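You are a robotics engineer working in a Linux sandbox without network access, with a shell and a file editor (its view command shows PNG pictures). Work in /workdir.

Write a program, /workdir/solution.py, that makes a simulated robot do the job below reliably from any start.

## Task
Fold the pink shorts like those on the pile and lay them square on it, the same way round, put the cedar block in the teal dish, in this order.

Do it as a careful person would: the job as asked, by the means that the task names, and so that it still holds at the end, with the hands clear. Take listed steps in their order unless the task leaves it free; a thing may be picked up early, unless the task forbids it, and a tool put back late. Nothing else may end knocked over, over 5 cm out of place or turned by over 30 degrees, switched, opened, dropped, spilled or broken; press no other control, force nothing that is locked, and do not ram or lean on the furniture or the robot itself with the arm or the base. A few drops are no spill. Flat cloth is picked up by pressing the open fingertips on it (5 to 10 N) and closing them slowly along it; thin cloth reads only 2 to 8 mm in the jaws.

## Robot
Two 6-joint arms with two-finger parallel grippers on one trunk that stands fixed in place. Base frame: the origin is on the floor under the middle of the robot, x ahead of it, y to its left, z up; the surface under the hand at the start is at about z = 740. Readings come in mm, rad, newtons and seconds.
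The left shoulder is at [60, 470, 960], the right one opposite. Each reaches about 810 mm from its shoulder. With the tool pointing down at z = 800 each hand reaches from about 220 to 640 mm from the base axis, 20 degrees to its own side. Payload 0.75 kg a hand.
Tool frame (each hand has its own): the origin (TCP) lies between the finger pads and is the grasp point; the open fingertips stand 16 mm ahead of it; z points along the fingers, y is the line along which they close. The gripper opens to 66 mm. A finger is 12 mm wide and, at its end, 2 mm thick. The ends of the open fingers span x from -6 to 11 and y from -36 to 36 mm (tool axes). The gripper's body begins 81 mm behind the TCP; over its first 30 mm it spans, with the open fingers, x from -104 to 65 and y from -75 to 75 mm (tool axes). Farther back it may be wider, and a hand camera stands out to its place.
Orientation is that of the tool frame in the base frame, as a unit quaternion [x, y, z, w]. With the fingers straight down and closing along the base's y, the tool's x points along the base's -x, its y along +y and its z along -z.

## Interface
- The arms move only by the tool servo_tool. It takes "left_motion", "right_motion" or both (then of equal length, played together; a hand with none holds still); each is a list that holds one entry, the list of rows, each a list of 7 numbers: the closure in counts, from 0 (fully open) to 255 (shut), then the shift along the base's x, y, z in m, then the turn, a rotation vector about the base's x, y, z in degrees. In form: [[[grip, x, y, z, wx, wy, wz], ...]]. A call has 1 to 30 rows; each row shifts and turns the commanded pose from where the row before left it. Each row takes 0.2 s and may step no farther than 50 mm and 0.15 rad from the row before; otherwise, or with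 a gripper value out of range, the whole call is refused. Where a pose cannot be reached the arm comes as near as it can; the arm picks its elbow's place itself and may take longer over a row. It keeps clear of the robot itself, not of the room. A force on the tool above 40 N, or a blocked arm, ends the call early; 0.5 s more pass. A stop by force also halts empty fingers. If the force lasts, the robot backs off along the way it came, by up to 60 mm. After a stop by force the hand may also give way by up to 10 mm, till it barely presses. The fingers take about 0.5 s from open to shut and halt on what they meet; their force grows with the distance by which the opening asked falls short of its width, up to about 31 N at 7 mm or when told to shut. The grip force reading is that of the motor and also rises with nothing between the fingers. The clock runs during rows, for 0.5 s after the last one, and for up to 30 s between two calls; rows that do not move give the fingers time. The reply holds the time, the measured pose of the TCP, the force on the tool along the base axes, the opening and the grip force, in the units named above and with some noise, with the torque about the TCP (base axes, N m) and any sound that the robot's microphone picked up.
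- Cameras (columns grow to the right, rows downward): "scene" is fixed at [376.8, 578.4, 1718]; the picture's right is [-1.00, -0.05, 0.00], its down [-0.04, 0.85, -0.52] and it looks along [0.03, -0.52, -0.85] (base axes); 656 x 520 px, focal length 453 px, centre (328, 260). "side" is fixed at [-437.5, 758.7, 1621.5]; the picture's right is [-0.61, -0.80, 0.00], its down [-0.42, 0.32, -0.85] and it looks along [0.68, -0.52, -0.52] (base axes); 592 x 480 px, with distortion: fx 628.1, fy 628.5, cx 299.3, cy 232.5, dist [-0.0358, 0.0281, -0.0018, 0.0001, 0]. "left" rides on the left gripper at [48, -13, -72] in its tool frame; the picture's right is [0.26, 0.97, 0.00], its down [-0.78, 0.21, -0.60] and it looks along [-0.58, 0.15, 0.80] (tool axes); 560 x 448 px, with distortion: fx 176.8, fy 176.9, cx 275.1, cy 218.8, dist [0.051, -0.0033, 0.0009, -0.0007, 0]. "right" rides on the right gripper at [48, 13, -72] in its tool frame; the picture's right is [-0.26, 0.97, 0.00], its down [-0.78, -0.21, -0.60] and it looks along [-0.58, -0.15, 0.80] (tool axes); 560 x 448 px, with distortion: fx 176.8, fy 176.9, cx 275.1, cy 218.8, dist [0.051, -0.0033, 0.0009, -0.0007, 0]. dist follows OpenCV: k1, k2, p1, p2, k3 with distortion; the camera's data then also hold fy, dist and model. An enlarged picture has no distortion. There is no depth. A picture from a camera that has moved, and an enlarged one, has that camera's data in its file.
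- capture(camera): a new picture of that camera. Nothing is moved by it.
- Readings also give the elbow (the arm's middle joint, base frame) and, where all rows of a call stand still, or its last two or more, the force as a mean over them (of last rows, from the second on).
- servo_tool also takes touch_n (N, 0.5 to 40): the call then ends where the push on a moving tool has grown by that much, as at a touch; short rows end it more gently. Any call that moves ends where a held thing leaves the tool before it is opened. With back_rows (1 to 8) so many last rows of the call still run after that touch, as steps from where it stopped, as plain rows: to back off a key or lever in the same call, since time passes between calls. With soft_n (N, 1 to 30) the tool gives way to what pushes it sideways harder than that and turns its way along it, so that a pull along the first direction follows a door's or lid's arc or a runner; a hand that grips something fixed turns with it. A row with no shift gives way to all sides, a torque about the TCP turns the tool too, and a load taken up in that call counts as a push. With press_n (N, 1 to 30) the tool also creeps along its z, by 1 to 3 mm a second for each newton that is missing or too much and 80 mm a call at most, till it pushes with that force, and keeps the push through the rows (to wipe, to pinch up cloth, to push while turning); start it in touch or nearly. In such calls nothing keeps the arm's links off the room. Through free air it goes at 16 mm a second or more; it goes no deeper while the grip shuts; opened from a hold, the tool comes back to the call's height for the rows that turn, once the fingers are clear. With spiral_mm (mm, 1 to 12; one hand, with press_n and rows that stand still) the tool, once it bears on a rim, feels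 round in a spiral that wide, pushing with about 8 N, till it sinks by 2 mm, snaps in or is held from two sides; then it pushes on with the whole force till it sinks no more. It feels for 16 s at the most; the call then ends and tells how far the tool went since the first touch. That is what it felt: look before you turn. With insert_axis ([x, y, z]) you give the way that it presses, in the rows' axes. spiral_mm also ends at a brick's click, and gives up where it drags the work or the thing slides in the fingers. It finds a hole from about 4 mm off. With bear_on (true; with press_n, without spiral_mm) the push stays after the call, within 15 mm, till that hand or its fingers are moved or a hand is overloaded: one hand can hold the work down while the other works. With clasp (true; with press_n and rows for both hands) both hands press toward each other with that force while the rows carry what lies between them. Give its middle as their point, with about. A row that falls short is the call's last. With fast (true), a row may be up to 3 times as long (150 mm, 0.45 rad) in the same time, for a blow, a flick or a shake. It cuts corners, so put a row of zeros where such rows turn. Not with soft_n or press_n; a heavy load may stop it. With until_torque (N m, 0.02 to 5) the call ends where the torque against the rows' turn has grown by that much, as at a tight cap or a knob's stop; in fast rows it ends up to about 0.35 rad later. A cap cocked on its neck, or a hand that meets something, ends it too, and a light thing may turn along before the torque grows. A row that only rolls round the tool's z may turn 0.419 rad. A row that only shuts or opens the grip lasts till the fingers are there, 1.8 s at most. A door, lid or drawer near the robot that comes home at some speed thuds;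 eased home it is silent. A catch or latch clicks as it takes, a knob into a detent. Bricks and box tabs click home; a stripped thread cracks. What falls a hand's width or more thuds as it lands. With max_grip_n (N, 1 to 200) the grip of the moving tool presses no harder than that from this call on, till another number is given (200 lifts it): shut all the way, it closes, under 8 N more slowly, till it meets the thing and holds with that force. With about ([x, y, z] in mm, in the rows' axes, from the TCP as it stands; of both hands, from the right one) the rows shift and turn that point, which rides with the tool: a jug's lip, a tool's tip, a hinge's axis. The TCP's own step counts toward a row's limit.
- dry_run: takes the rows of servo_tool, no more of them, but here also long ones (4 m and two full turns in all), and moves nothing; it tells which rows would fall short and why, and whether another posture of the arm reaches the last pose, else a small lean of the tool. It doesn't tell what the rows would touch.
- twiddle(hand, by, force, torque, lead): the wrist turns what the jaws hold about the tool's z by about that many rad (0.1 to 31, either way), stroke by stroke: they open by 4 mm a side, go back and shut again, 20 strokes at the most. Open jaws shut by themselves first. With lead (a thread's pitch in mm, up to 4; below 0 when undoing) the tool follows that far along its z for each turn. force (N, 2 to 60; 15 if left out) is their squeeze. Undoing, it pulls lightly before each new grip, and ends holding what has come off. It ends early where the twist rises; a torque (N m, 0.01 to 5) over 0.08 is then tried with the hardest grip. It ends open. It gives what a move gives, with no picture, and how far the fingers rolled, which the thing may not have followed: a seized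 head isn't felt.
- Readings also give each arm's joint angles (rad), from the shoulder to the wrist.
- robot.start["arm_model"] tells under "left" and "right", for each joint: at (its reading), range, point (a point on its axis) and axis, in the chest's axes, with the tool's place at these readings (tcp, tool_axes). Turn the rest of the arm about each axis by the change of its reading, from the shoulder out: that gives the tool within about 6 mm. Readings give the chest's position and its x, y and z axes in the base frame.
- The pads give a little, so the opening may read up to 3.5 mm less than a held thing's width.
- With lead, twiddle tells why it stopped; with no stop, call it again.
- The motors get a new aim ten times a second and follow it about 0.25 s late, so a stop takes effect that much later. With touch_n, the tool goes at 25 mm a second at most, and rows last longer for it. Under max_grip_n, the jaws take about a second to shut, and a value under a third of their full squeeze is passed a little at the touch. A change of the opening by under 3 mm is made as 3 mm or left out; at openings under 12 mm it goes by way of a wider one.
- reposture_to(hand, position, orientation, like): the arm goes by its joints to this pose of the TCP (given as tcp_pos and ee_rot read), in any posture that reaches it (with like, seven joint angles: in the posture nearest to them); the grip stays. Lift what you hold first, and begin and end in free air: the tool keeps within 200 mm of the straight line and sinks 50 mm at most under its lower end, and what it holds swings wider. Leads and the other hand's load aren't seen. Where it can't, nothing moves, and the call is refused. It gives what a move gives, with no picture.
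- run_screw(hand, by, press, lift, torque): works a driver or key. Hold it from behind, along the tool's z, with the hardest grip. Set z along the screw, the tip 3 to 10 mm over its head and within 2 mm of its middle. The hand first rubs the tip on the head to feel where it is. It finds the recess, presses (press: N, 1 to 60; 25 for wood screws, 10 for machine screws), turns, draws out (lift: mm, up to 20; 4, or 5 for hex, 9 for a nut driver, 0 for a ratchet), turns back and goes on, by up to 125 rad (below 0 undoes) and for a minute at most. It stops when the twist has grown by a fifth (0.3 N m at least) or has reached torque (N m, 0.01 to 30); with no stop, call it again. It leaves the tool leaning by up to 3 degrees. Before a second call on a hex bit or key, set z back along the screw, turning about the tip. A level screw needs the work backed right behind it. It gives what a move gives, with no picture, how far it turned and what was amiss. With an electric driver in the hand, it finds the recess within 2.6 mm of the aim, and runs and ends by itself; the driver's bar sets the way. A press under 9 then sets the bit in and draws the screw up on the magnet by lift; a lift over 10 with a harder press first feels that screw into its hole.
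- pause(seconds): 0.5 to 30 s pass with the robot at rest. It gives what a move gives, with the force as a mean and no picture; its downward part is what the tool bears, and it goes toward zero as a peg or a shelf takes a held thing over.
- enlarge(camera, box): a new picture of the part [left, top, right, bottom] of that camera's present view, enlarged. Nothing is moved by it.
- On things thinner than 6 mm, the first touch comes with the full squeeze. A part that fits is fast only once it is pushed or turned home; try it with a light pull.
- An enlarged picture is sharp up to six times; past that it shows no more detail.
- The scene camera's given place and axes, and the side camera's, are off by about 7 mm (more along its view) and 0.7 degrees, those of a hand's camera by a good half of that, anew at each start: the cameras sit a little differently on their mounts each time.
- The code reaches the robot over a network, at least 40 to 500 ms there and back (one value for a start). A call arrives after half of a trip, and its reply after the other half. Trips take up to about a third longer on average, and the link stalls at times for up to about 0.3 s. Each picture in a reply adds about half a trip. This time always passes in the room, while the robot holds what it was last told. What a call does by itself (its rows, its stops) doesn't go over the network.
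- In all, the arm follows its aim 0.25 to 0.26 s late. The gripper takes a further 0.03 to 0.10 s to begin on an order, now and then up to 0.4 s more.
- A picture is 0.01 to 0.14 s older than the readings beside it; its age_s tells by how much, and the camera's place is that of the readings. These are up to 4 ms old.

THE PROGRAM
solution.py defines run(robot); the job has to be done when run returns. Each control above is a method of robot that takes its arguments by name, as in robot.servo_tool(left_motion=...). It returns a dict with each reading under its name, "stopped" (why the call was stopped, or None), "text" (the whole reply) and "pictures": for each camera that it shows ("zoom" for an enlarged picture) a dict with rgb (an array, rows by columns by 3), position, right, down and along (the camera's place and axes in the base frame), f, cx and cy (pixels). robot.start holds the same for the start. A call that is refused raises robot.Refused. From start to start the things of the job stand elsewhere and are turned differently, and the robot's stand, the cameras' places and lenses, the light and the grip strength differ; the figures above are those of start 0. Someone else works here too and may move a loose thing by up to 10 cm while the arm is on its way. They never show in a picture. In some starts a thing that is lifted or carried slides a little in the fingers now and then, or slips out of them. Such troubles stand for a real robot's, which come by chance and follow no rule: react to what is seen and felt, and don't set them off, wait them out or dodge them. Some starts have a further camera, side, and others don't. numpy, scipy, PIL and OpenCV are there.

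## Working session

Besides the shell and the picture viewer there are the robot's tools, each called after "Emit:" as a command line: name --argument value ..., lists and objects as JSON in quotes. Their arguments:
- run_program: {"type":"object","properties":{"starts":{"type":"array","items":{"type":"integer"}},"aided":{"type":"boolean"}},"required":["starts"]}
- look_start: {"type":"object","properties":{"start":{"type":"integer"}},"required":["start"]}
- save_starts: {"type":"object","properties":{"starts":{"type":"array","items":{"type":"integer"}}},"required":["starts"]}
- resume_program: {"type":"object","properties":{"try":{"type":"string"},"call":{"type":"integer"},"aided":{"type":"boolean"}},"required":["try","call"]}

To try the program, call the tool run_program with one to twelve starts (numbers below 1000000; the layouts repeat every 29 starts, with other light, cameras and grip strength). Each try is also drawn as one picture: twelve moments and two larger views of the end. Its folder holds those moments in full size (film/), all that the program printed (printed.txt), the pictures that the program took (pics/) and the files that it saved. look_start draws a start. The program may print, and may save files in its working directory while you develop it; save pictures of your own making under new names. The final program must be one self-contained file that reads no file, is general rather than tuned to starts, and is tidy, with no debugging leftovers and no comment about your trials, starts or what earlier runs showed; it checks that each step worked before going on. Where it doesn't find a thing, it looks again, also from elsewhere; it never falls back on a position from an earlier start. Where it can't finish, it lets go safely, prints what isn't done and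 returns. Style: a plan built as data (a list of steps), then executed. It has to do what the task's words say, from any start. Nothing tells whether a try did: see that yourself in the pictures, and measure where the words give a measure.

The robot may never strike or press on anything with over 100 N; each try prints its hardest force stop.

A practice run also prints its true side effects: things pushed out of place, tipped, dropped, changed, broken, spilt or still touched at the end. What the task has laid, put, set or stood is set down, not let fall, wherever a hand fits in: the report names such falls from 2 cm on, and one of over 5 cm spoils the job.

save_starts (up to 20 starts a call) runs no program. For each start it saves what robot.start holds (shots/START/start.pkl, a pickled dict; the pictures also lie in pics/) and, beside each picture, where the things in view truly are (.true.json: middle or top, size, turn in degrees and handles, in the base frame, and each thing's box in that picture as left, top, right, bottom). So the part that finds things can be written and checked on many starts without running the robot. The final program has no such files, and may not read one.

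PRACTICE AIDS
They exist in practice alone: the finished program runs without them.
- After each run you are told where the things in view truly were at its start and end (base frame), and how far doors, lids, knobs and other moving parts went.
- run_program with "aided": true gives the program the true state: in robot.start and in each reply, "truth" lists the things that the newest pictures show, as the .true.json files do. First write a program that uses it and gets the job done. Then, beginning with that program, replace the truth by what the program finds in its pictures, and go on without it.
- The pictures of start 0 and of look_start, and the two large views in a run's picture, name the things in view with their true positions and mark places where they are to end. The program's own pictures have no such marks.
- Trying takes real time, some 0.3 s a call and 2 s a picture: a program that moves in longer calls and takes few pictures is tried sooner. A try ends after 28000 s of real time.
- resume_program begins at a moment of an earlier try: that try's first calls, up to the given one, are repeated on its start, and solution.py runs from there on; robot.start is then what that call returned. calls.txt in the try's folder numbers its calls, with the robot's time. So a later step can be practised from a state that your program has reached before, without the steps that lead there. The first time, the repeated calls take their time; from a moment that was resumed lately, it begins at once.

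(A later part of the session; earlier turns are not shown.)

```bash
cd /workdir && cat dev/p3.py
```

```text
# ---------------------------------------------------------------- the job

class Failed(Exception):
    """A step that cannot be made good."""


CLOTH = TABLE + 2
NEAR_PINCH, FAR_PINCH = 62 - LENGTH, -48.0      # where the middle line is taken, in the shorts' frame
CROSS_LINE = -PILE_SIZE[0]                      # where the halved shorts are folded across
HOME = {LEFT: np.array([340.0, 420.0, 1020.0]), RIGHT: np.array([340.0, -420.0, 1020.0])}
SURVEY = {LEFT: (np.array([330.0, 210.0, 1060.0]), attitude(), OPEN), RIGHT: (np.array([330.0, -210.0, 1060.0]), attitude(), OPEN)}
LONGEST_PUSH, RELAY = 190.0, (410.0, 0.0)
T = dict(left=2, shift=6, keep=0.5, rho=170, depth=10, depth1=15, mid=180, inward=110, bias=-3, taut=2, outer=240, phi=3, taut2=-3, least=13, spread=55, open1=22, iron1=45, first=36, far=325, iron2=15, open2=26, pitch=45, last=4, low=22)


def inward(tip, yaw):
    """The upright attitude, leaning away from the robot's trunk as far as it takes to clear it."""
    return attitude(yaw, -np.clip((300 - tip[0]) / 3.5, 0, 18))


class Job:
    def __init__(self, robot):
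        self.arms = Arms(robot)
        self.eyes = Eyes(robot, self.arms)
        self.shorts = self.pile = self.pile_home = self.under = self.dish = None

    def survey(self):
        self.arms.move(SURVEY)
        self.shorts = self.eyes.calibrate(SHORTS)
        if self.shorts is None:
            return False
        self.dish = self.eyes.find(DISH, self.eyes.look([LEFT]))
        return self.dish is not None

    def slide(self, frames, u, aparts):
        """Bear on both halves of the flat shorts, u along them, and lead the hands from frame to frame."""
        arms = self.arms
        way = [{hand: (frame.at(u, v, CLOTH), inward(frame.at(u, abs(v)), frame.yaw))
                for hand, v in ((LEFT, left), (RIGHT, -right))} for frame, (left, right) in zip(frames, aparts)]
        arms.move({hand: (tip + 110 * UP, tool, OPEN) for hand, (tip, tool) in way[0].items()})
        arms.press(way[0], depth=9)
        extra = {hand: arms.aim(hand)[0] - way[0][hand][0] for hand in HANDS}
        slid = arms.move(*({hand: (tip + extra[hand], tool) for hand, (tip, tool) in point.items()} for point in way[1:]), step=14)
        arms.move(arms.shifted(HANDS, [10, 0, 50]))
        return slid

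    def see_flat(self):
        self.arms.move(SURVEY)
        self.shorts = self.eyes.sight(SHORTS, HANDS)
        return self.shorts is not None

    def centre_shorts(self):
        """Slide the shorts to where both hands reach their middle line."""
        shorts = Frame(*self.shorts[:3])
        now = Frame(*shorts.at(NEAR_PINCH, 0)[:2], shorts.yaw)
        return self.slide([now, Frame(0.75 * now.x + 49, 44, 6)], T["mid"], [(180, 180), (184, 184)]) and self.see_flat()

    def join_legs(self):
        """Slide the legs inward till their inner edges meet."""
        shorts = Frame(*self.shorts[:3])
        near = Frame(*shorts.at(NEAR_PINCH, 0)[:2], shorts.yaw)
        gaps = np.array([side * pink_extent(self.eyes.pictures, near, np.arange(-10, 11, 5), side * np.arange(130, -20, -1.5), TABLE + 4)
                         for side in (1, -1)])
        note("n:", f"gaps {gaps};")
        return self.slide([near, near], 26, [gaps + 128, (T["inward"],) * 2])

    def middle_spots(self, near, far):
        line = Frame(near[0], near[1], heading(far - near))
        far_tool = within_reach(LEFT, far, attitude(line.yaw), line.v, UP, ratio=1.7, limits=(46, 18))
        return {RIGHT: (near, inward(near, line.yaw)), LEFT: (far, far_tool)}

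    def leg_edges(self, pictures, line):
        return np.array([side * pink_extent(pictures, line, np.arange(-15, 80, 5), side * np.arange(120, 370, 2), TABLE + 6)
                         for side in (1, -1)])

    def take_middle(self):
        """Pinch the middle line at both ends, and raise the near end to see that both legs come with it."""
        arms, shorts = self.arms, Frame(*self.shorts[:3])
        spots = self.middle_spots(shorts.at(NEAR_PINCH, 0, CLOTH), shorts.at(FAR_PINCH, 0, CLOTH))
        arms.move({LEFT: (spots[LEFT][0] + [-70, 60, 150], spots[LEFT][1]),
                   RIGHT: (spots[RIGHT][0] + [15, -25, 130], spots[RIGHT][1])})
        pose = self.eyes.sight(JOINED, HANDS)
        if pose is None:
            raise Failed("the shorts are not to be seen with their legs together")
        seam = JOINED.place(pose, [(u, 0, 2) for u in np.arange(FAR_PINCH, -150, -3)])
        far = seam[np.argmax(np.linalg.norm((seam - SHOULDER[LEFT])[:, :2], axis=1) < 702)]
        near = JOINED.place(pose, (NEAR_PINCH, 0, 2))
        line = Frame(near[0], near[1], heading(far - near))
        slit = find_slit(self.eyes.pictures[1], line) or 0.0
        near = line.at(max(0, 228 - near[0]), slit, CLOTH)
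        self.line = line = Frame(near[0], near[1], line.yaw)
        edges = self.leg_edges(self.eyes.pictures, line)
        self.spots = self.middle_spots(near + (T["bias"] + T.pop("spoil", 0)) * line.v, far - 3 * line.v)
        arms.press(self.spots, T["depth1"])
        note("snap", "pressed")
        arms.shut(HANDS)
        self.span = np.linalg.norm(arms.tip(LEFT) - arms.tip(RIGHT)) + T["taut"]
        arms.move(self.carry(at_height(near + [15, 0, 0], 850), at_height(far, 772)), step=25)
        self.drawn_in = edges - self.leg_edges(self.eyes.look(HANDS), line)
        note("n:", f"retreat {self.drawn_in};")
        note("snap", "test")
        return self.drawn_in.min() >= T["least"] and arms.width(RIGHT) > 2.0 and arms.width(LEFT) > 1.0

    def spread_legs(self):
        """Lay down what was pinched, toward the leg that stayed behind, and slide the legs apart again."""
        arms, line = self.arms, self.line
        side = 1 if self.drawn_in[0] < self.drawn_in[1] else -1
        near, far = (self.spots[hand] for hand in (RIGHT, LEFT))
        arms.move({RIGHT: (near[0] + 20 * side * line.v + 10 * UP, near[1]), LEFT: (far[0] - 8 * UP, far[1])}, step=25)
        arms.move({RIGHT: (*arms.aim(RIGHT), 24.0), LEFT: (*arms.aim(LEFT), OPEN)})
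        arms.move({RIGHT: (near[0] + 65 * side * line.v + 14 * UP, near[1])}, step=20)
        arms.move(self.lifted(HANDS, [0, 0, 120]))
        self.slide([line, line], 26, [(115, 115), 115 + np.clip(self.drawn_in, 0, 60) + T["spread"]])
        note("snap", "spread")
        return self.see_flat()

    def carry(self, near, far, left_roll=0.0, right_roll=0.0):
        """The waypoint that holds the middle line taut from near toward far."""
        near, far = np.array(near, float), np.array(far, float)
        far = near + self.span * (far - near) / np.linalg.norm(far - near)
        now = Frame(0, 0, heading(far - near))
        return {hand: (tip, within_reach(hand, tip, turn(-roll, now.u) * turn(now.yaw - self.line.yaw) * self.spots[hand][1], now.u, now.v))
                for hand, tip, roll in ((LEFT, far, left_roll), (RIGHT, near, right_roll))}

    def halve(self):
        """Lift till the halves hang together, and lay them down sideways."""
        arms, carry = self.arms, self.carry
        near, far = (self.spots[hand][0] for hand in (RIGHT, LEFT))
        start = np.array([(255, -200, 1003), (565, -85, 940)], float)
        end = np.array([(255, 178, TABLE + 14), (620, min(205, self.dish[1] - 110), TABLE + 14)], float)
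        arms.move(carry(at_height(near + [20, 0, 0], 920), at_height(far, 880)),
                  carry(at_height(near + [25, 0, 0], 1045), at_height(far, 975), 22),
                  carry(*(start + [0, 0, 35]), 45, 20), step=35)
        note("snap", "hang")
        if min(arms.width(hand) for hand in HANDS) < 1.0:
            raise Failed("dropped")
        arms.move(*(carry(*(start + share * (end - start)), left, right) for share, left, right in
                    ((0, 45, 20), (0.3, 45, 20), (0.6, 35, 15), (0.85, 28, 0), (1, 24, 0))), step=44)
        arms.grip(HANDS, T["open1"])
        if T["iron1"]:
            arms.move(carry(*(end + [[0, T["iron1"], 2], [0, 0.7 * T["iron1"], 6]]), 24, 0), step=20)
            arms.move(self.lifted(HANDS, [0, -15, 110]))
        else:
            arms.move(self.lifted(HANDS, [0, 12, 12]), self.lifted(HANDS, [0, 0, 110]))
        return True

    def lifted(self, hands, shift):
        return {hand: (tip, within_reach(hand, tip, tool, np.array([1.0, 0, 0]), np.array([0, 1.0, 0]), ratio=1.0))
                for hand, (tip, tool) in self.arms.shifted(hands, shift).items()}

    def see_halved(self):
        self.arms.move({LEFT: (np.array([370.0, 230.0, 1060.0]), attitude(), OPEN),
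                        RIGHT: (np.array([350.0, -400.0, 1080.0]), attitude(), OPEN)})
        self.shorts = self.eyes.sight(HALVED, [LEFT])
        return self.shorts is not None

    def see_pile(self, near):
        """Look down on the pile; once the shorts lie on it, they show where it is."""
        self.arms.move({RIGHT: (np.array([near.x - 10, near.y, 1080.0]), attitude(), OPEN)})
        pose = self.eyes.sight(PILE if self.under is None else PACKET, [RIGHT], least=0.3)
        if pose is None:
            raise Failed("the pile is not to be seen")
        self.pile = Frame(*pose[:3])
        if self.under is not None:
            self.pile = Frame(*self.pile.at(self.under.x, self.under.y)[:2], self.pile.yaw + self.under.yaw)

    def shove(self, goal):
        """One push toward goal with the shut fingers, on the place of the pile's side that also turns it as needed."""
        arms, pile = self.arms, self.pile
        way = np.array([goal.x - pile.x, goal.y - pile.y, goal.yaw - pile.yaw])
        way /= np.ceil(abs(way[1]) / LONGEST_PUSH)
        end = Frame(*(way + [pile.x, pile.y, pile.yaw]))
        ahead, across = Frame(0, 0, pile.yaw + way[2] / 2).local(way)
        side = -np.sign(across)
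        v = side * (PILE_SIZE[1] / 2 + 6)
        u = np.clip((T["rho"] ** 2 * np.radians(way[2]) + v * ahead) / across, max(-100, 240 - pile.at(0, v)[0]), 100)
        note("n:", f"shove {np.round([pile.x, pile.y, pile.yaw], 1)} way {way.round(1)} u {u:.0f};")

        def point(frame, clear, height):
            tip = frame.at(u, v + side * clear, height)
            tool = turn(-28 * side, frame.u) * inward(tip, frame.yaw)
            return {RIGHT: (tip, within_reach(RIGHT, tip, tool, frame.v, frame.u), 0.0)}

        height = level = TABLE + 7
        if not arms.move(point(pile, 30, height + 150), point(pile, 30, height + 15), point(pile, 28, height + 2), point(pile, 8, height + 2), step=40):
            return False
        height += 2 + 0.4 * (level - arms.tip(RIGHT)[2])
        pushed = arms.move(point(pile, 0, height), point(end, -3 - 5 * side, height), step=20)
        there = end if pushed else Frame(*(arms.tip(RIGHT) - end.at(u, v) + end.at(0, 0))[:2], end.yaw)
        arms.move(point(there, 20, height + 10), point(there, 35, height + 150))
        self.pile = there
        return pushed

    def move_pile(self, goal, tolerance):
        for _ in range(4):
            if abs(self.pile.local([goal.x, goal.y])[1]) < tolerance:
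                return True
            self.shove(goal)
            self.see_pile(self.pile)
        return False

    def fetch_pile(self):
        """Slide the pile to where both hands reach over it."""
        self.see_pile(Frame(360, -460, 0))
        self.pile_home = self.pile
        goal = Frame(420, 0, 11)
        clear = goal.local(HALVED.place(self.shorts, HALVED.points))[:, 1].min() - 14 - PILE_SIZE[1] / 2
        goal = Frame(goal.x, min(-200, clear / goal.v[1]), goal.yaw)
        note("goal", [goal.x, goal.y])
        return self.move_pile(goal, 16)

    def cross_fold(self):
        """Take the halved shorts at the cross line, lift till both ends hang, and lay them on the pile."""
        arms, shorts, pile = self.arms, Frame(*self.shorts[:3]), self.pile

        def tools(frame, tips, pitch=0.0):
            tilt = turn(-pitch, frame.v)
            return {hand: (tip, within_reach(hand, tip, tilt * tool, frame.v, tilt.apply(frame.u), ratio=1.5)) for hand, tool, tip in
                    zip(HANDS, (attitude(frame.yaw - 90, 36), attitude(frame.yaw + 90)), tips)}

        arms.move(tools(pile, [pile.at(0, 190, 930), pile.at(0, -60, 930)]))
        pose = self.eyes.sight(PILE, HANDS, near=(pile.x, pile.y, 40))
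        if pose is None:
            raise Failed("the pile is not to be seen")
        self.pile = pile = Frame(*pose)
        over_pile = dict(arms.offset)
        arms.move(tools(shorts, [shorts.at(CROSS_LINE, 30, 900), shorts.at(CROSS_LINE, -230, 900)]))
        self.shorts = self.eyes.sight(HALVED, HANDS)
        if self.shorts is None:
            raise Failed("the halved shorts are not to be seen")
        shorts = Frame(*self.shorts[:3])
        edge_top, edge_mid = shorts.local(HALVED.place(self.shorts, [(0, 0, 0), (CROSS_LINE, -17, 0)]))[:, 1]
        line = Frame(*shorts.at(CROSS_LINE + T["shift"] + 140 * np.radians(T["phi"]), 0)[:2], shorts.yaw - T["phi"])
        inner, outer = edge_mid - 42, -T["outer"]
        spots = tools(line, line.at(np.zeros(2), np.array([inner, outer]), CLOTH))
        spots[RIGHT] = (spots[RIGHT][0], within_reach(RIGHT, spots[RIGHT][0], attitude(line.yaw + 90), line.u, line.v, ratio=9))
        arms.press(spots, T["depth"])
        note("snap", "pressed2")
        ridge = 29 + (OPEN - T["first"]) / 2
        if T["first"] < OPEN:
            down, up = arms.shifted(HANDS, 0), arms.shifted(HANDS, 42 * UP)
            arms.move(*({hand: (*point[hand], opening) for hand in HANDS} for point, opening in
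                        ((down, T["first"]), (up, T["first"]), (up, OPEN), (down, OPEN))), step=22)
        arms.shut(HANDS)
        if min(arms.width(hand) for hand in HANDS) < 1.0:
            raise Failed("empty")
        taken = np.array([line.local(arms.tip(hand))[1] for hand in HANDS]) + np.array([0.5, -0.5]) * T["taut2"]
        left_edge = (PILE_SIZE[1] - max(edge_top, edge_mid)) / 2 + T['left']

        def over(ahead, height, pitch):
            frame = Frame(*pile.at(ahead - PILE_SIZE[0] / 2, 0)[:2], pile.yaw - T["phi"] * T["keep"])
            return tools(frame, frame.at(np.zeros(2), left_edge + taken, PILE_TOP + height), pitch)

        arms.move(tools(line, line.at(np.zeros(2), taken, 800)), step=25)
        note("snap", "test2")
        arms.move(tools(line, line.at(np.zeros(2), taken, 1090 - ridge), 25), step=35)
        arms.offset.update(over_pile)
        far, pitch, hang, last = T["far"], T["pitch"], PILE_SIZE[0] - ridge, ridge + T["last"]
        arms.move(over(far - 25, hang + 45, pitch), over(far, hang + 20, pitch), step=35)
        note("snap", "hang2")
        arms.move(over(far - 5, hang - 20, pitch), over(0.5 * (far + last), 0.5 * hang, pitch * 0.8),
                  over(last + 20, T["low"] + 12, 15), over(last, T["low"], 10), step=30)
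        note("snap", "laid2")
        arms.grip(HANDS, T["open2"])
        arms.move(over(last - ridge - T["iron2"], T["low"] + 2, -10), step=20)
        arms.move({LEFT: arms.shifted([LEFT], [0, 55, 75])[LEFT], RIGHT: arms.shifted([RIGHT], [0, 0, 100])[RIGHT]})
        arms.move({LEFT: (np.array([300.0, 420.0, 1000.0]), attitude(), OPEN),
                   RIGHT: (np.array([pile.x - 60, pile.y + 10, 1100.0]), attitude(8, -8), OPEN)})
        note("snap", "end")
        pose = self.eyes.sight(PACKET, [RIGHT], near=(pile.x, pile.y, 80), least=0.2)
        if pose is None:
            raise Failed("the folded shorts are not to be seen")
        self.under = Frame(*Frame(*pose[:3]).local([pile.x, pile.y]), pile.yaw - pose[2])
        return True

    def return_pile(self):
        return self.move_pile(self.pile_home, 22)

    def look_for(self, shape, hand, near=None):
        """Find a small thing with this hand's camera, from above where it was last seen or else from the hand's side."""
        side = np.sign(SHOULDER[hand][1])
        views = [(470, 400 * side, 1020), (430, 150 * side, 1050), (480, 560 * side, 980)]
        for view in ([] if near is None else [(min(near[0] - 60, 520), near[1], 960)]) + views:
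            tip = np.array(view, float)
            self.arms.move({hand: (tip, within_reach(hand, tip, attitude(), np.array([0, 1.0, 0]), np.array([1.0, 0, 0]), ratio=1.0))})
            pose = self.eyes.find(shape, self.eyes.look([hand]))
            if pose is not None:
                return pose
        raise Failed(f"the {shape.colour} thing is not to be seen")

    @staticmethod
    def block_grasp(hand, block, least_lean=0.0):
        """The yaw and lean with which this hand can close across the block's width, or None."""
        yaws, leans = np.meshgrid(np.add.outer([0, 180], [0, -8, 8, -15, 15]).ravel(), np.arange(least_lean, max(least_lean, 30) + 1, 3.0))
        options = sorted((lean + 1.5 * abs((yaw + 90) % 180 - 90), (block[2] + yaw + 180) % 360 - 180, lean)
                         for yaw, lean in zip(yaws.ravel(), leans.ravel()))
        return next(((yaw, lean) for _, yaw, lean in options if abs(yaw - heading(block[:2] - SHOULDER[hand][:2])) < 110 and
                     all(room(hand, at_height(block, z), attitude(yaw, lean).as_matrix()) > 6 for z in (TABLE, TABLE + 70))), None)

    @staticmethod
    def pointing(hand, spot):
        """The yaw and least lean with which this hand reaches out to a spot on the table."""
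        yaw = heading(spot[:2] - SHOULDER[hand][:2])
        return yaw, next((lean for lean in range(0, 46, 3) if room(hand, at_height(spot, TABLE + 30), attitude(yaw, lean).as_matrix()) > 8), 45)

    def hover(self, hand, shape, pose, tool):
        """Bring the hand over a small thing and look again; returns where it is now, or None if it has been moved."""
        tip = at_height(pose, TABLE + 110) + 60 * tool.apply(-UP) * [1, 1, 0]
        self.arms.move({hand: (tip, tool)})
        pictures = self.eyes.look([hand])
        seen = self.eyes.find(shape, pictures, near=(*pose[:2], 160))
        if seen is None or np.linalg.norm(seen[:2] - pose[:2]) > 25:
            return None
        self.eyes.correct_hands(pictures)
        return seen

    def draw_block(self, hand, block):
        """Bear on the block and slide it toward the hand's shoulder."""
        arms = self.arms
        yaw, lean = self.pointing(hand, block)
        arms.grip([hand], OPEN)
        block = self.hover(hand, BLOCK, block, attitude(yaw, lean))
        if block is not None:
            arms.press({hand: (at_height(block, BLOCK.top), attitude(yaw, lean), 8.0)}, depth=7)
            way = np.linalg.norm(block[:2] - SHOULDER[hand][:2]) - 560
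            arms.move(arms.shifted([hand], turn(yaw).apply([-np.clip(way, 25, 110), 0, 0])), step=15)
            arms.move(arms.shifted([hand], 90 * UP))

    def take_block(self, hand, block, least_lean):
        """Grip the block; returns the lean of the hand if it holds it, else None."""
        arms = self.arms
        grasp = self.block_grasp(hand, block, least_lean)
        if grasp is None:
            return self.draw_block(hand, block)
        arms.grip([hand], OPEN)
        block = self.hover(hand, BLOCK, block, attitude(*grasp))
        grasp = None if block is None else self.block_grasp(hand, block, least_lean)
        if grasp is None:
            return None
        tool = attitude(*grasp)
        spot = {hand: (at_height(block, TABLE + 5) + 8 * tool.apply(UP) * [1, 1, 0], tool)}
        above = {hand: (spot[hand][0] + 35 * UP, tool)}
        arms.move({hand: (spot[hand][0] + 80 * UP, tool)}, above)
        lower = arms.settle(above)[hand][0] - (35 + 0.5 * (arms.tip(hand)[2] - above[hand][0][2])) * UP
        if arms.move({hand: (lower, tool)}, step=12) and arms.tip(hand)[2] < TABLE + 16:
            arms.grip([hand], 0.0, max_grip_n=25)
            if 28 < arms.width(hand) < 60:
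                return grasp[1]
        arms.grip([hand], OPEN)
        arms.move(arms.shifted([hand], 90 * UP))
        return None

    def set_block(self, hand, spot, tool):
        arms = self.arms
        above = {hand: (spot + 40 * UP + 8 * tool.apply(UP) * [1, 1, 0], tool)}
        if arms.move(above) and arms.width(hand) > 28:
            arms.move({hand: (arms.settle(above)[hand][0] - 39 * UP, tool)}, step=12)
        arms.grip([hand], 54)
        arms.move(arms.shifted([hand], 60 * UP - 40 * tool.apply(UP)))

    def deliver_block(self):
        """The right hand brings the block to the middle of the table, the left one takes it on to the dish."""
        arms, block = self.arms, None
        for _ in range(10):
            hand = RIGHT if block is None or block[1] < -130 else LEFT
            arms.move({other: (HOME[other], attitude(), OPEN) for other in HANDS if other != hand})
            block = self.look_for(BLOCK, hand, block)
            if np.abs(Frame(*self.dish).local(block)).max() < 38:
                return True
            if hand != (RIGHT if block[1] < -130 else LEFT):
                continue
            lean = self.take_block(hand, block, 15.0 if hand == RIGHT else self.pointing(LEFT, self.dish)[1])
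            if lean is None:
                continue
            carried = arms.move(arms.shifted([hand], 50 * UP))
            if hand == RIGHT:
                corner = self.pile.at(PILE_SIZE[0] / 2 + 55, PILE_SIZE[1] / 2 + 55, TABLE + 55)
                if carried and block[1] < corner[1]:
                    tool = within_reach(hand, corner, attitude(self.pointing(hand, corner)[0], lean), turn(25).apply([0, 1, 0]), UP)
                    carried = arms.move({hand: (corner, tool)})
                spot, tool = at_height(RELAY, TABLE), attitude(-10, lean)
            else:
                tool = attitude(self.pointing(hand, self.dish)[0], lean)
                dish = self.hover(hand, DISH, self.dish, tool) if carried else self.dish
                self.dish = self.look_for(DISH, hand, self.dish) if dish is None else dish
                yaw, least = self.pointing(hand, self.dish)
                spot, tool = at_height(self.dish, TABLE + 4), attitude(yaw, max(lean, least))
            if carried and arms.width(hand) > 28:
                self.set_block(hand, spot, tool)
                block = spot
            else:
                arms.move(arms.shifted([hand], 60 * UP))
                block = arms.tip(hand)
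        return False


def run(robot):
    job = Job(robot)
    note("job", job)
    plan = [(job.survey, []), (job.centre_shorts, []), (job.join_legs, []), (job.take_middle, [job.spread_legs, job.join_legs]),
            (job.halve, []), (job.see_halved, []), (job.fetch_pile, []), (job.cross_fold, []), (job.return_pile, []), (job.deliver_block, [])]
    try:
        for step, remedy in plan[:T.get("steps", 99)]:
            note("step", step.__name__)
            for _ in range(3):
                if step():
                    break
                if not remedy or not all(mend() for mend in remedy):
                    raise Failed(step.__name__)
            else:
                raise Failed(step.__name__)
        note("snap", "final")
    except Failed as trouble:
        print("Not done:", trouble)
        note("snap", "failed")
```

```bash
cd /workdir && cat dev/harness.py dev/mk.sh dev/sum.py dev/mv.py dev/mock.py; ls runs | tail -20
```

```text
"""logging only"""
import os,sys,time,pickle,numpy as np,json
START=int(os.getcwd().split('start')[-1].split('_')[0])
LOG=open('log.txt','w'); T0=time.time(); truth={}; ST={}
def log(*a): LOG.write(' '.join(map(str,a))+'\n'); LOG.flush()
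def I(a,n=0): return str((np.round(np.array(a,float),n) if n else np.round(np.array(a,float)).astype(int)).tolist()).replace(' ','')
class Wrap:
    def __init__(s,r): s._r=r; s.start=r.start; s.Refused=r.Refused; s.n=0; s.take(r.start)
    def take(s,r):
        for t in r.get('truth') or []: truth.setdefault(t['name'],{}).update(t)
    def __getattr__(s,k):
        f=getattr(s._r,k)
        def call(**kw):
            r=f(**kw); s.n+=1; s.take(r)
            if k=='servo_tool':
                a=ST['job'].arms; fr=sys._getframe(1)
                while fr.f_code.co_name in('move','grip','<genexpr>'): fr=fr.f_back
                o=[]
                for h in('left','right'):
                    if h+'_motion' in kw:
                        from scipy.spatial.transform import Rotation as R
                        tip=np.array(r[h+'_tcp_pos'])+R.from_quat(r[h+'_ee_rot']).apply([0,0,16])
                        Q=R.from_quat(r[h+'_ee_rot']); o.append(f"{h[0]}{I(tip+a.offset[h])} e{I(tip-a.sent[h][0])} F{I(r[h+'_contact_force'])} w={r[h+'_grip_width']} g={r[h+'_grasp_force']} a{I((Q*a.sent[h][1].inv()).as_rotvec(degrees=True),1)} tilt={np.degrees(np.arcsin((Q*a.skew[h]).apply([0,1,0])[2])):.1f}")
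                x=' | '.join(l[:200] for l in r['text'].split('\n') if ': [' not in l and not l.startswith(('t:','left_g','right_g','stopped','stops so')))
                log(s.n,f"{fr.f_code.co_name}:{fr.f_lineno} t={r['t']}",*o,('!! '+(r['stopped'] or '')[:80]+x) if r['stopped'] or x else '')
            return r
        return call
def install(m,robot):
    w=Wrap(robot); names={id(v):k for k,v in vars(m).items() if type(v).__name__=='Shape'}
    def note(kind,*a):
        if kind=='job': ST['job']=a[0]
        elif kind=='find':
            shape,pose,match,share,P=a; e=ST['job'].eyes.errors; n=names[id(shape)]; t=''
            tn={'PILE':'folded blue shorts','PACKET':'folded blue shorts','BLOCK':'cedar block','DISH':'teal dish'}.get(n)
            if tn and 'centre' in truth.get(tn,{}): t='err'+I([*(pose[:2]-truth[tn]['centre'][:2]),(pose[2]-truth[tn]['yaw']+45)%90-45],1)
            log(' FIND',n,I(pose,1),t,round(float(match),2),round(float(share),2),*[p.camera[0]+I(p.error-e[p.camera],1)+'off'+I(p.true_place(ST['job'].arms.read(p.camera)[0])-ST['job'].arms.read(p.camera)[0]) for p in P if p.camera in('left','right')])
        elif kind=='snap':
            for c in ('scene',)+(('right',) if a[0] in('end','test','failed','test2','hang2') else ()): w.capture(camera=c)
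            t=truth.get('pink shorts')
            if t:
                log(' SNAP',a[0],w.n,I(t['own_corners']),I(t['neck']),t['top_z'])
                b=truth.get('folded blue shorts')
                if a[0] in('end','hang2','laid2','final') and b:
                    F=m.Frame(*b['centre'][:2],b['yaw']+90); P=np.array(t['own_corners']+[t['neck']]); q=F.local(P)+[139,-158.5]
                    log(' RESULT',a[0],'HR,HL,WL,WR,S',I(np.c_[q,P[:,2]-772]),t['top_z']-772,'pile',I(b['centre'][:2]),b['yaw']+90)
            pickle.dump((ST['job'].eyes.errors,truth,ST['job'].pile),open('state.pkl','wb')) if 0 else None
            json.dump(dict(errors={k:v.tolist() for k,v in ST['job'].eyes.errors.items()},truth=truth,pile=ST['job'].pile and [ST['job'].pile.x,ST['job'].pile.y,ST['job'].pile.yaw]),open('state.json','w'))
        elif kind=='truth':
            w.capture(camera='scene'); t=truth['pink shorts']; return np.array(t['own_corners']+[t['neck']])
        elif kind=='step':
            log('STEP',a[0],f'W={time.time()-T0:.0f}')
            if a[0]=='centre_shorts':
                j=ST['job']; t=truth.get('pink shorts')
                log(' CAL',I(j.shorts,1),t and I(j.shorts[:2]-t['neck'][:2]),*[k+I(v,1) for k,v in j.eyes.errors.items()],I(list(j.arms.offset.values())))
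            if a[0]=='fetch_pile': note('snap','halved')
        else: log(' '+kind,*[I(x,1) if not isinstance(x,str) else x for x in a])
    m.note=note; m.print=lambda *a:(log('PRINT',*a),print(*a))
    return w
#!/bin/bash
# builds a practice solution.py from the parts; $1 = python text that may change T per START
cd /workdir; n=$(date +%s); cat dev/p1.py dev/p2.py dev/p3.py > dev/sol.py; mkdir -p dev/built; cp dev/sol.py dev/built/sol$n.py
cat > solution.py <<F
import sys; sys.path[:0]=['/workdir/dev','/workdir/dev/built']
import harness, sol$n as m
def run(robot):
    START=harness.START; T=getattr(m,'T',{})
    ${1:-pass}
    harness.log('T',T)
    m.run(harness.install(m,robot))
F
python3 -c "import sys; sys.path.insert(0,'dev'); import sol"
import sys,re,glob
run=sys.argv[1]; pats=sys.argv[2]
fs=sorted(glob.glob(f'/workdir/runs/{run}_start*/log.txt'),key=lambda f:int(f.split('start')[1].split('/')[0]))
for f in fs:
    s=f.split('start')[1].split('/')[0]
    if len(sys.argv)>3 and s not in sys.argv[3:]: continue
    out=[]; last=None
    for l in open(f).read().split('\n'):
        t=l.split()
        if not t: continue
        if 'w' in pats:
            w=[h+x for h,x in re.findall(r' ([lr])\[[^ ]* e[^ ]* F[^ ]* w=([\d.]+)',l) if float(x)<15]
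            v=[float(x[1:]) for x in w]
            if w and (t[1].startswith('shut') or not last or len(last)!=len(v) or max(abs(a-b) for a,b in zip(v,last))>.7): out.append(('| ' if t[1].startswith('shut') else '')+t[0]+':'+''.join(w)); last=v
        if '!' in pats and '!!' in l: out.append('<'+t[0]+' '+t[1]+re.sub(r'stopped in|approached as far as the arm can|; the commanded.*|out of reach','',l[l.index('!!')+2:])[:90]+'>')
        if '!' in pats and t[0]=='PRINT': out.append(l)
        if 'h' in pats and l.startswith(' SNAP halved'): out.append('HALVED '+' '.join(t[3:]))
        if 'g' in pats and l.startswith(' SNAP hang '): out.append('HANG '+' '.join(t[3:]))
        if 'r' in pats and l.startswith(' RESULT end'): out.append('RES '+' '.join(t[3:]))
        if 'j' in pats and l.startswith((' FIND JOINED',' gap')): out.append(' '.join(t[1:5] if t[0]=='FIND' else t[:2]))
        if 'p' in pats and l.startswith((' FIND PILE',' goal')): out.append(' '.join(t[2:6] if t[0]=='FIND' else t))
        if 'n' in pats and l.startswith(' n:'): out.append(l[3:])
    print(s,*out)
import sys,glob,cv2,json,numpy as np
sys.path.insert(0,'/workdir/dev')
from geo import *
import sol
# usage: mv.py view cols width run tags [starts]   view: scene/side/left/right (raw), top (scene from above), htop (right cam from above), ltop
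view,cols,W,run,tags=sys.argv[1],int(sys.argv[2]),int(sys.argv[3]),sys.argv[4],sys.argv[5].split(','); ims=[]
ds=sorted(glob.glob(f'/workdir/runs/{run}_start*'),key=lambda f:int(f.split('start')[1]))
cam={'top':'scene','half':'scene','pack':'right','spack':'scene','ltop':'left','rtop':'right'}.get(view,view)
for d in ds:
    s=d.split('start')[1]
    if len(sys.argv)>6 and s not in sys.argv[6:]: continue
    L=open(d+'/log.txt').read().split('\n'); st=json.load(open(d+'/state.json')); caps=[int(l.split()[0]) for l in open(d+'/calls.txt') if 'capture' in l or 'enlarge' in l]; al=[f for f in sorted(glob.glob(f'{d}/pics/*.png')) if '/000_' not in f]; fs=[(n,f) for n,f in zip(caps,al) if f.endswith(cam+'.png')]
    for tag in tags:
        n=int(tag) if tag.isdigit() else next((int(l.split()[2]) for l in L[::-1] if l.startswith(f' SNAP {tag} ')),None)
        if n is None: continue
        f=[f for k,f in fs if k<=n][-1]; p=load(f); im=p['rgb']; P=sol.Picture(cam,p,st['errors'][cam])
        def rect(F,u,v,z,s):
            U,V=np.meshgrid(np.arange(*u,-s),np.arange(*v,-s),indexing='ij'); uv=P.pixels(F.at(U,V,z)).astype(np.float32)
            return cv2.remap(p['rgb'],uv[...,0],uv[...,1],cv2.INTER_CUBIC)
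        if view in('top','ltop','rtop'): im=grid(rect(sol.Frame(0,0,0),(800,120),(480,-560),746,1.5),(120,800),(-560,480),1.5)
        elif view=='half': im=grid(rect(sol.Frame(0,0,0),(740,140),(300,-180),748,1),(140,740),(-180,300),1)
        elif view in('pack','spack'):
            t=[l for l in L if l.startswith(f' RESULT {tag} ')][-1].split(); im=rect(sol.Frame(*json.loads(t[-2]),float(t[-1])),(200,-200),(220,-220),783,.8); cv2.rectangle(im,(77,76),(473,424),(0,255,0),1)
        elif cam in('scene','side'):
            uv=project(p,np.array([[x,y,z] for x in(170,720) for y in(-480,330) for z in(740,950)]))
            lo=np.maximum(np.nanmin(uv,0),0).astype(int); hi=np.minimum(np.nanmax(uv,0),im.shape[1::-1]).astype(int); im=im[lo[1]:hi[1],lo[0]:hi[0]]
        H=int(W*(0.8 if view in('scene','side','left','right') else im.shape[0]/im.shape[1])); k=min(W/im.shape[1],H/im.shape[0])
        im=cv2.resize(im,None,fx=k,fy=k,interpolation=cv2.INTER_AREA if k<1 else cv2.INTER_CUBIC); o=np.zeros((H,W,3),np.uint8); o[:im.shape[0],:im.shape[1]]=im[:H,:W]
        cv2.putText(o,f'{s} {tag}',(4,H-6),0,0.55,(0,255,0),2); ims.append(o)
while len(ims)%cols: ims.append(ims[0]*0)
cv2.imwrite('/workdir/dev/v.png',np.vstack([np.hstack(ims[i:i+cols]) for i in range(0,len(ims),cols)])[...,::-1])
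import sys; sys.path.insert(0,'/workdir/dev')
import numpy as np, geo, sol as m
from scipy.spatial.transform import Rotation as R
class Robot:
    class Refused(Exception): pass
    def __init__(s,i): s.start=geo.start(i); s.r={k:v for k,v in s.start.items()}; s.t=0
    def capture(s,camera): return s.start
    def servo_tool(s,**kw):
        r=dict(s.r); fr=sys._getframe(1)
        while fr.f_code.co_name in('move','grip','press'): fr=fr.f_back
        for h in m.HANDS:
            if h+'_motion' in kw:
                p=np.array(r[h+'_tcp_pos']); Q=R.from_quat(r[h+'_ee_rot']); worst=(99,)
                rows=kw[h+'_motion'][0]; assert 1<=len(rows)<=30
                for row in rows:
                    assert np.linalg.norm(row[1:4])<=.05 and np.linalg.norm(row[4:])<=np.degrees(.15),(row,fr.f_lineno)
                    p=p+np.array(row[1:4])*1000; Q=R.from_rotvec(row[4:],degrees=True)*Q
                    g=m.room(h,p+Q.apply([0,0,16]),Q.as_matrix())
                    if g<worst[0]: worst=(g,p.round().tolist(),Q.apply([0,0,1]).round(2).tolist())
                if worst[0]<0: print('  reach',fr.f_code.co_name,fr.f_lineno,h,round(worst[0]),*worst[1:])
                if V: print(fr.f_code.co_name,fr.f_lineno,h,len(rows),p.round(),'z',Q.apply([0,0,1]).round(2),'y',Q.apply([0,1,0]).round(2))
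                r[h+'_tcp_pos']=p.tolist(); r[h+'_ee_rot']=Q.as_quat().tolist(); r[h+'_grip_width']=max(66*(1-row[0]/255),getattr(s,'held',5))
        s.t+=len(rows)*.2+.8; s.r=r; return r
V=len(sys.argv)>1 and sys.argv[1]=='v'
for i in map(int,sys.argv[1+V:]):
    T=geo.fulltruth(i); S=T['pink shorts']['neck']; b=T.get('folded blue shorts') or T.get('folded yellow shorts') or dict(centre=[380,S[1]-490],yaw=-90); st={'pile':np.array([*b['centre'][:2],b['yaw']+90])}
    def note(k,*a):
        if k=='job': st['job']=a[0]
    d=T.get('cedar block') or dict(centre=[700,-450],yaw=0); st['block']=np.array([*d['centre'][:2],d['yaw']])
    def find(self,shape,*a,**k):
        j=st['job']
        if shape is m.SHORTS: return np.array([S[0]-15,85,5.])
        if shape is m.JOINED: return np.array([S[0]-5,85,5,42,0,0,0.])
        if shape is m.HALVED: return np.array([668,215,0,0,0.])
        if shape in (): pass
        if shape is m.PILE or shape is m.PACKET: return st['pile'] if j.pile is None else np.array([j.pile.x,j.pile.y,j.pile.yaw])
        if shape is m.BLOCK: return st['block'].copy()
        d=T['teal dish']; return np.array([*(d.get('centre') or d['top'])[:2],d['yaw']])
    if 'sb' not in globals(): sb,db,tb=m.Job.set_block,m.Job.draw_block,m.Job.take_block
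    def set_block(self,hand,spot,tool): sb(self,hand,spot,tool); st['block']=np.array([*spot[:2],m.heading(-tool.apply([1,0,0]))])
    def draw_block(self,hand,block): db(self,hand,block); st['block'][:2]=self.arms.tip(hand)[:2]; print('  drawn',block.round(),st['block'].round())
    def take_block(self,*a): r.held=36; return tb(self,*a)
    m.Job.set_block,m.Job.draw_block,m.Job.take_block=set_block,draw_block,take_block
    m.note=note; m.Eyes.find=find; m.Eyes.calibrate=lambda s,x:np.array([S[0],S[1],0.]); m.Eyes.look=lambda s,h:[None]*2; m.Eyes.correct_hands=lambda s,p:0; m.find_slit=lambda *a:0; cnt=[0]
    def pe(p,f,u,v,z):
        if abs(v[0])>abs(v[-1]): return 27*np.sign(v[0])
        cnt[0]+=1; return v[80-20*(cnt[0]>6)*((cnt[0]-1)//2%2)]
    m.pink_extent=pe
    import os; m.T.update(eval(os.environ.get('T','{}'))) if hasattr(m,'T') else 0
    r=Robot(i); m.run(r); print('start',i,'time',round(r.t))
020_start23
020_start26
020_start28
020_start3
020_start33
020_start37
020_start5
020_start7
021_start0
021_start10
021_start19
021_start21
021_start23
021_start26
021_start28
021_start3
021_start33
021_start37
021_start5
021_start7
```

View /workdir/start0/pics/000_scene.png

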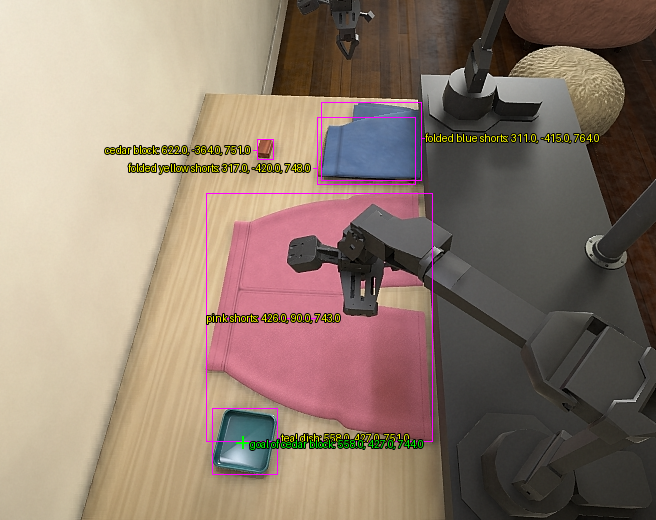

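```bash
cd /workdir && python3 dev/sum.py 021 'w!hrpn'
```

```text
0  gaps [34.  29.5]; <29 press:397  row 4 (right hand): the force on the tool passed its limit at 40 N (tright hand , : row > | 31:l0.0r0.0  retreat [18 -2];  gaps [22.  35.5]; | 67:l0.0r4.6 68:l0.0r2.1  retreat [ 2 28]; <77 spread_legs:568 right hand , : row 2 (row 2: joint 2 at its end (1 is at the shoulder); short by 17.0 mm > <78 spread_legs:569  row 3 (right hand): the force on the tool passed its limit at 40 N (t>  gaps [43. 67.]; | 103:l6.6r6.3 104:l4.8r6.2  retreat [20 44]; 111:l4.8r5.0 HALVED [[169,5,752],[172,-8,742],[614,94,742],[660,26,749]] [675,218,747] 779.0 [304.7,-411.8,-1.7] err[-6.3,3.2,-0.7] 0.84 0.67 goal [420.0,-208.6]  shove [ 304.7 -411.8   -1.7] way [ 57.6 101.6   6.4] u -60; 126:r0.0 [337.9,-315.7,11.7] err[-6.1,2.3,-0.3] 0.88 0.89  shove [ 337.9 -315.7   11.7] way [ 82.1 107.1  -0.7] u -100; [365.2,-217.3,25.1] err[-5.8,2.7,0.1] 0.86 0.79 [365.6,-214.5,24.7] err[-5.4,5.5,-0.3] 0.89 0.95 | 153:l11.1r6.9 154:l9.9r6.7 <164 cross_fold:722 left hand , : row 1 (row 1: the arm would meet the robot's body; short by 16.0 mm and 0.0> RES [[202,-279,1],[211,-300,11],[289,-195,-14],[292,-208,7],[299,-14,16]] 41.0 pile [371,-220] 25.0  shove [ 365.6 -214.5   24.7] way [-30.5 -98.7 -13.2] u 100; 172:r0.0  shove [ 356.5 -311.7   18.3] way [ -51.8 -100.1  -20. ] u 100;
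3  gaps [32.5 29.5]; | 32:l5.3r3.7  retreat [36 42]; 40:l4.6r3.7 HALVED [[195,-43,762],[168,-32,742],[610,101,741],[672,39,749]] [671,218,742] 773.0 [351.2,-417.6,-0.2] err[-7.8,5.4,-1.2] 0.89 0.98 goal [420.0,-215.5]  shove [ 3.512e+02 -4.176e+02 -2.000e-01] way [ 34.4 101.1   5.6] u -36; 55:r0.7 [382.9,-321.4,3.3] err[-8.1,4.6,-0.7] 0.9 1.0  shove [ 382.9 -321.4    3.3] way [ 37.1 105.9   7.7] u -44; [407.7,-233.6,13.3] err[-7.3,3.4,-0.7] 0.91 1.0 [407.8,-234.6,13.1] err[-7.2,2.4,-0.9] 0.86 0.95 <82 cross_fold:699  row 2 (right hand): the held thing left the tool> | 83:l7.1r6.4 91:l6.2r6.0 RES [[182,-281,1],[223,-283,10],[293,-206,-12],[306,-190,5],[308,-13,-8]] 33.0 pile [415,-237] 14.0  shove [ 407.8 -234.6   13.1] way [ -56.5 -183.   -13.3] u 100; 102:r0.0
5  gaps [32.5 28. ]; | 32:l4.9r6.8 33:l4.6r4.2  retreat [28 36]; HALVED [[197,-51,759],[206,-74,744],[602,91,742],[681,19,751]] [682,209,746] 777.0 [300.3,-413.6,0.8] err[-9.7,3.4,-0.2] 0.81 0.71 goal [420.0,-233.0]  shove [ 300.3 -413.6    0.8] way [119.7 180.7  10.2] u -62; 55:r0.0 [365.2,-251.1,20.3] err[-11.8,3.9,1.3] 0.91 0.83 [366.1,-251.4,20.6] err[-10.9,3.6,1.6] 0.83 0.86 | 76:l9.9r8.7 77:l8.7r7.6 80:l8.7r6.5 <87 cross_fold:722 left hand , : row 1 (row 1: the arm would meet the robot's body; short by 4.0 mm and 0.01> RES [[209,-260,1],[221,-280,11],[300,-185,-24],[306,-200,5],[306,-6,8]] 42.0 pile [377,-255] 19.0  shove [ 366.1 -251.4   20.6] way [ -65.8 -162.2  -19.8] u 100; 95:r0.0
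7  gaps [31.  29.5]; <30 press:400 left hand , : row 3 (row 3: joint 2 at its end (1 is at the shoulder); short by 5.0 mm an> | 32:l4.5r3.6  retreat [18 30]; HALVED [[178,-27,742],[230,-22,743],[650,73,741],[655,62,762]] [647,255,755] 773.0 [370.4,-444.9,4.8] err[3.4,-1.9,-1.2] 0.92 0.99 goal [420.0,-200.0]  shove [ 370.4 -444.9    4.8] way [ 24.8 122.4   3.1] u -39; 55:r0.0 <56 shove:645  row 8 (right hand): the force on the tool passed its limit at 40 N (t> [377.9,-372.4,7.1] err[3.9,-2.4,-0.9] 0.93 0.99  shove [ 377.9 -372.4    7.1] way [ 42.1 172.4   3.9] u -57; [403.9,-231.4,12.3] err[4.9,-2.4,-0.7] 0.92 1.0  shove [ 403.9 -231.4   12.3] way [16.1 31.4 -1.3] u -100; [403.9,-231.1,12.4] err[4.9,-2.1,-0.6] 0.92 1.0  shove [ 403.9 -231.1   12.4] way [16.1 31.1 -1.4] u -100; [403.9,-231.1,12.3] err[4.9,-2.1,-0.7] 0.92 0.99 PRINT Not done: fetch_pile
10  gaps [31.  29.5]; | 32:l6.3r3.9  retreat [38 36]; HALVED [[181,-27,758],[178,-30,737],[628,107,741],[660,56,748]] [640,234,744] 777.0 [408.0,-549.1,4.6] err[-2.0,-0.1,-0.4] 0.92 0.99 goal [420.0,-200.0]  shove [ 408.  -549.1    4.6] way [  6.  174.5   3.2] u -14; 55:r0.0 [418.4,-382.3,5.7] err[-2.6,-0.3,-0.3] 0.94 0.99  shove [ 418.4 -382.3    5.7] way [  1.6 182.3   5.3] u -11; [422.9,-210.2,8.5] err[-4.1,-0.2,-0.5] 0.92 0.99 [422.4,-209.6,8.9] err[-4.6,0.4,-0.1] 0.89 0.94 | 82:l10.5r7.5 83:l6.6r6.9 90:l5.4r6.3 RES [[201,-281,1],[205,-312,14],[292,-228,-18],[294,-204,21],[295,-33,2]] 45.0 pile [426,-210] 9.0  shove [ 422.4 -209.6    8.9] way [  -7.2 -169.8   -2.1] u 36; 101:r0.0  shove [ 429.5 -380.9    9.4] way [ -21.6 -168.1   -4.8] u 57;
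19  gaps [29.5 29.5]; | 32:l6.6r3.8  retreat [ 6 38]; <42 spread_legs:568 right hand , : row 1 (row 1: the arm would meet the other arm; short by 5.0 mm and 0.0 ra>  gaps [44.5 37. ]; <66 press:400 left hand , : row 3 (row 3: joint 2 at its end (1 is at the shoulder); short by 8.0 mm an> | 68:l4.0r4.6  retreat [30 32]; HALVED [[196,-7,755],[181,-2,738],[637,124,741],[665,80,749]] [619,248,741] 779.0 [394.6,-549.2,6.6] err[3.6,-4.2,-0.4] 0.89 1.0 goal [420.0,-200.0]  shove [ 394.6 -549.2    6.6] way [ 12.7 174.6   2.2] u -28; 91:r0.0 <92 shove:645  row 9 (right hand): the force on the tool passed its limit at 40 N (t> [395.6,-485.2,7.0] err[3.6,-4.2,-1.0] 0.89 1.0  shove [ 395.6 -485.2    7. ] way [ 12.2 142.6   2. ] u -30; [397.0,-372.1,11.8] err[3.0,-5.1,-0.2] 0.9 1.0  shove [ 397.  -372.1   11.8] way [ 23.  172.1  -0.8] u -59; [405.6,-228.8,14.5] err[2.6,-5.8,-0.5] 0.91 1.0  shove [ 405.6 -228.8   14.5] way [14.4 28.8 -3.5] u -100; [405.5,-228.9,14.5] err[2.5,-5.9,-0.5] 0.91 1.0 PRINT Not done: fetch_pile
21  gaps [31.  29.5]; | 32:l4.7r4.2  retreat [20 30]; HALVED [[177,-20,770],[166,-9,743],[619,85,742],[665,17,753]] [677,194,741] 776.0 [339.4,-454.1,10.2] err[-2.6,2.9,0.2] 0.85 0.83 goal [420.0,-211.7]  shove [ 339.4 -454.1   10.2] way [ 40.3 121.2   0.4] u -88; 55:r0.0 [359.8,-352.1,8.6] err[-3.2,2.9,0.6] 0.88 0.87  shove [ 359.8 -352.1    8.6] way [ 60.2 140.4   2.4] u -98; [394.8,-229.3,16.6] err[-4.2,2.7,0.6] 0.89 0.86 [397.8,-227.5,16.9] err[-1.2,4.5,0.9] 0.82 0.96 <82 cross_fold:699  row 2 (left hand): the held thing left the tool> | 83:l6.8r10.4 84:l3.1r6.8 RES [[220,-289,-7],[236,-304,1],[276,-242,-31],[314,-228,2],[340,-57,-29]] 46.0 pile [399,-232] 16.0  shove [ 397.8 -227.5   16.9] way [ -29.2 -113.3   -3.4] u 100; 102:r0.0  shove [ 386.1 -333.9   16.1] way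 [ -46.7 -120.3   -6. ] u 100;
23  gaps [32.5 29.5]; | 32:l4.4r3.6  retreat [26 30]; HALVED [[181,-40,768],[146,-27,743],[626,-5,741],[660,-7,753]] [669,139,742] 778.0 [370.8,-542.5,-4.6] err[-9.2,4.5,-1.6] 0.9 0.99 goal [420.0,-255.3]  shove [ 370.8 -542.5   -4.6] way [ 24.6 143.6   7.8] u 1; 55:r0.0 [400.4,-405.7,1.8] err[-8.6,3.3,-1.2] 0.89 0.99  shove [ 400.4 -405.7    1.8] way [ 19.6 150.4   9.2] u -9; [420.4,-263.1,10.2] err[-7.6,5.9,-0.8] 0.89 0.99 [420.6,-268.6,10.1] err[-7.4,0.4,-0.9] 0.82 0.91 82:r14.8 <82 cross_fold:699  row 2 (left hand): the held thing left the tool> | 83:l6.1r4.9 RES [[161,-291,1],[214,-311,-23],[304,-221,-29],[326,-178,-20],[311,-26,-30]] 42.0 pile [427,-269] 11.0  shove [ 420.6 -268.6   10.1] way [ -24.9 -137.    -7.4] u 77; 102:r0.0  shove [ 409.5 -402.8    4. ] way [ -38.6 -139.7   -8.7] u 76;
26  gaps [28.  29.5]; | 32:l7.6r4.4 33:l6.4r4.1  retreat [ 0 56]; <43 spread_legs:569 right hand , : row 1 (row 1: the arm would meet the other arm; short by 17.0 mm and 0.017>  gaps [-18.5 -18.5]; | 68:l4.3r6.8  retreat [38 52]; 78:l4.0r6.0 HALVED [[176,-63,743],[178,-49,723],[644,22,742],[654,26,763]] [655,215,747] 772.0 [412.7,-485.8,0.6] err[-0.3,0.2,-0.4] 0.91 0.99 goal [420.0,-213.7]  shove [ 412.7 -485.8    0.6] way [  3.7 136.1   5.2] u 6; 91:r0.0 [417.0,-353.4,5.7] err[1.0,-1.4,-0.3] 0.93 0.98  shove [ 417.  -353.4    5.7] way [  3.  139.7   5.3] u -8; [425.9,-225.1,10.5] err[-0.1,-0.1,-0.5] 0.91 0.99 [426.8,-222.8,10.6] err[0.8,2.2,-0.4] 0.82 0.99 | 119:l0.0r2.5 PRINT Not done: empty
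28  gaps [31. 31.]; | 32:l6.2r3.1  retreat [68 22]; 40:l5.5r3.1 HALVED [[307,-160,742],[176,-23,744],[601,102,741],[729,58,749]] [671,236,744] 778.0 [398.9,-471.0,-1.4] err[-7.1,2.0,-1.4] 0.87 0.99 goal [420.0,-299.6]  shove [ 398.9 -471.    -1.4] way [ 21.1 171.5  12.4] u 3; 55:r0.0 [422.5,-312.2,8.2] err[-5.5,0.8,-0.8] 0.91 0.99 [421.1,-311.7,7.9] err[-6.9,1.3,-1.1] 0.74 0.72 | 75:l4.7r4.7 <80 cross_fold:716 left hand , : row 9 (row 9: joint 6 at its end (1 is at the shoulder); short by 19.0 mm a> <83 cross_fold:718 left hand , : row 1 (row 1: joint 6 at its end (1 is at the shoulder); short by 17.0 mm a> <88 cross_fold:724  row 2 (left hand): the force on the tool passed its limit at 40 N (th> RES [[219,-342,-31],[184,54,-31],[243,-10,-29],[260,-76,1],[364,-7,-22]] 76.0 pile [428,-313] 9.0  shove [ 421.1 -311.7    7.9] way [ -22.2 -159.3   -9.3] u 62; 94:r0.0  shove [ 550.4 -393.3   59.6] way [-151.5  -77.7  -61.1] u -100; PRINT Not done: the pile is not to be seen
33  gaps [31.  29.5]; | 32:l5.5r4.1  retreat [38 30]; 40:l4.8r3.9 HALVED [[213,-54,764],[205,-65,742],[673,60,742],[690,65,759]] [667,255,746] 783.0 [402.7,-410.6,0.8] err[-4.3,7.4,-0.2] 0.93 0.99 goal [420.0,-223.5]  shove [ 402.7 -410.6    0.8] way [ 17.3 187.1  10.2] u -5; 55:r0.0 [425.6,-231.2,10.7] err[-2.4,0.8,0.7] 0.92 0.94 [423.6,-229.8,9.7] err[-4.4,2.2,-0.3] 0.89 0.86 | 75:l6.4r8.5 76:l5.3r7.6 80:l5.1r2.8 RES [[163,-231,3],[216,82,-31],[302,-87,-31],[302,-184,-4],[293,-7,56]] 56.0 pile [428,-232] 10.0  shove [ 423.6 -229.8    9.7] way [ -20.9 -180.8   -8.9] u 60; 94:r0.0  shove [ 431.7 -384.3    6.8] way [-29.  -26.3  -6. ] u 100;
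37  gaps [29.5 31. ]; | 32:l5.0r5.4  retreat [30 40]; HALVED [[188,-58,762],[184,-57,741],[591,102,742],[660,58,757]] [654,237,744] 770.0 [332.4,-502.1,-5.3] err[-0.6,0.9,-1.3] 0.83 0.81 goal [420.0,-222.5]  shove [ 332.4 -502.1   -5.3] way [ 43.8 139.8   8.2] u -18; 55:r0.0 [373.8,-377.4,2.8] err[-0.2,-0.4,-0.2] 0.89 0.9  shove [ 373.8 -377.4    2.8] way [ 46.2 154.8   8.2] u -43; [398.2,-248.0,11.2] err[1.2,-1.0,0.2] 0.88 0.98  shove [ 398.2 -248.    11.2] way [21.8 25.5 -0.2] u -100; [398.2,-247.9,11.2] err[1.2,-0.9,0.2] 0.88 0.98  shove [ 398.2 -247.9   11.2] way [21.8 25.4 -0.2] u -100; [398.2,-248.1,11.2] err[1.2,-1.1,0.2] 0.88 0.98 PRINT Not done: fetch_pile
```

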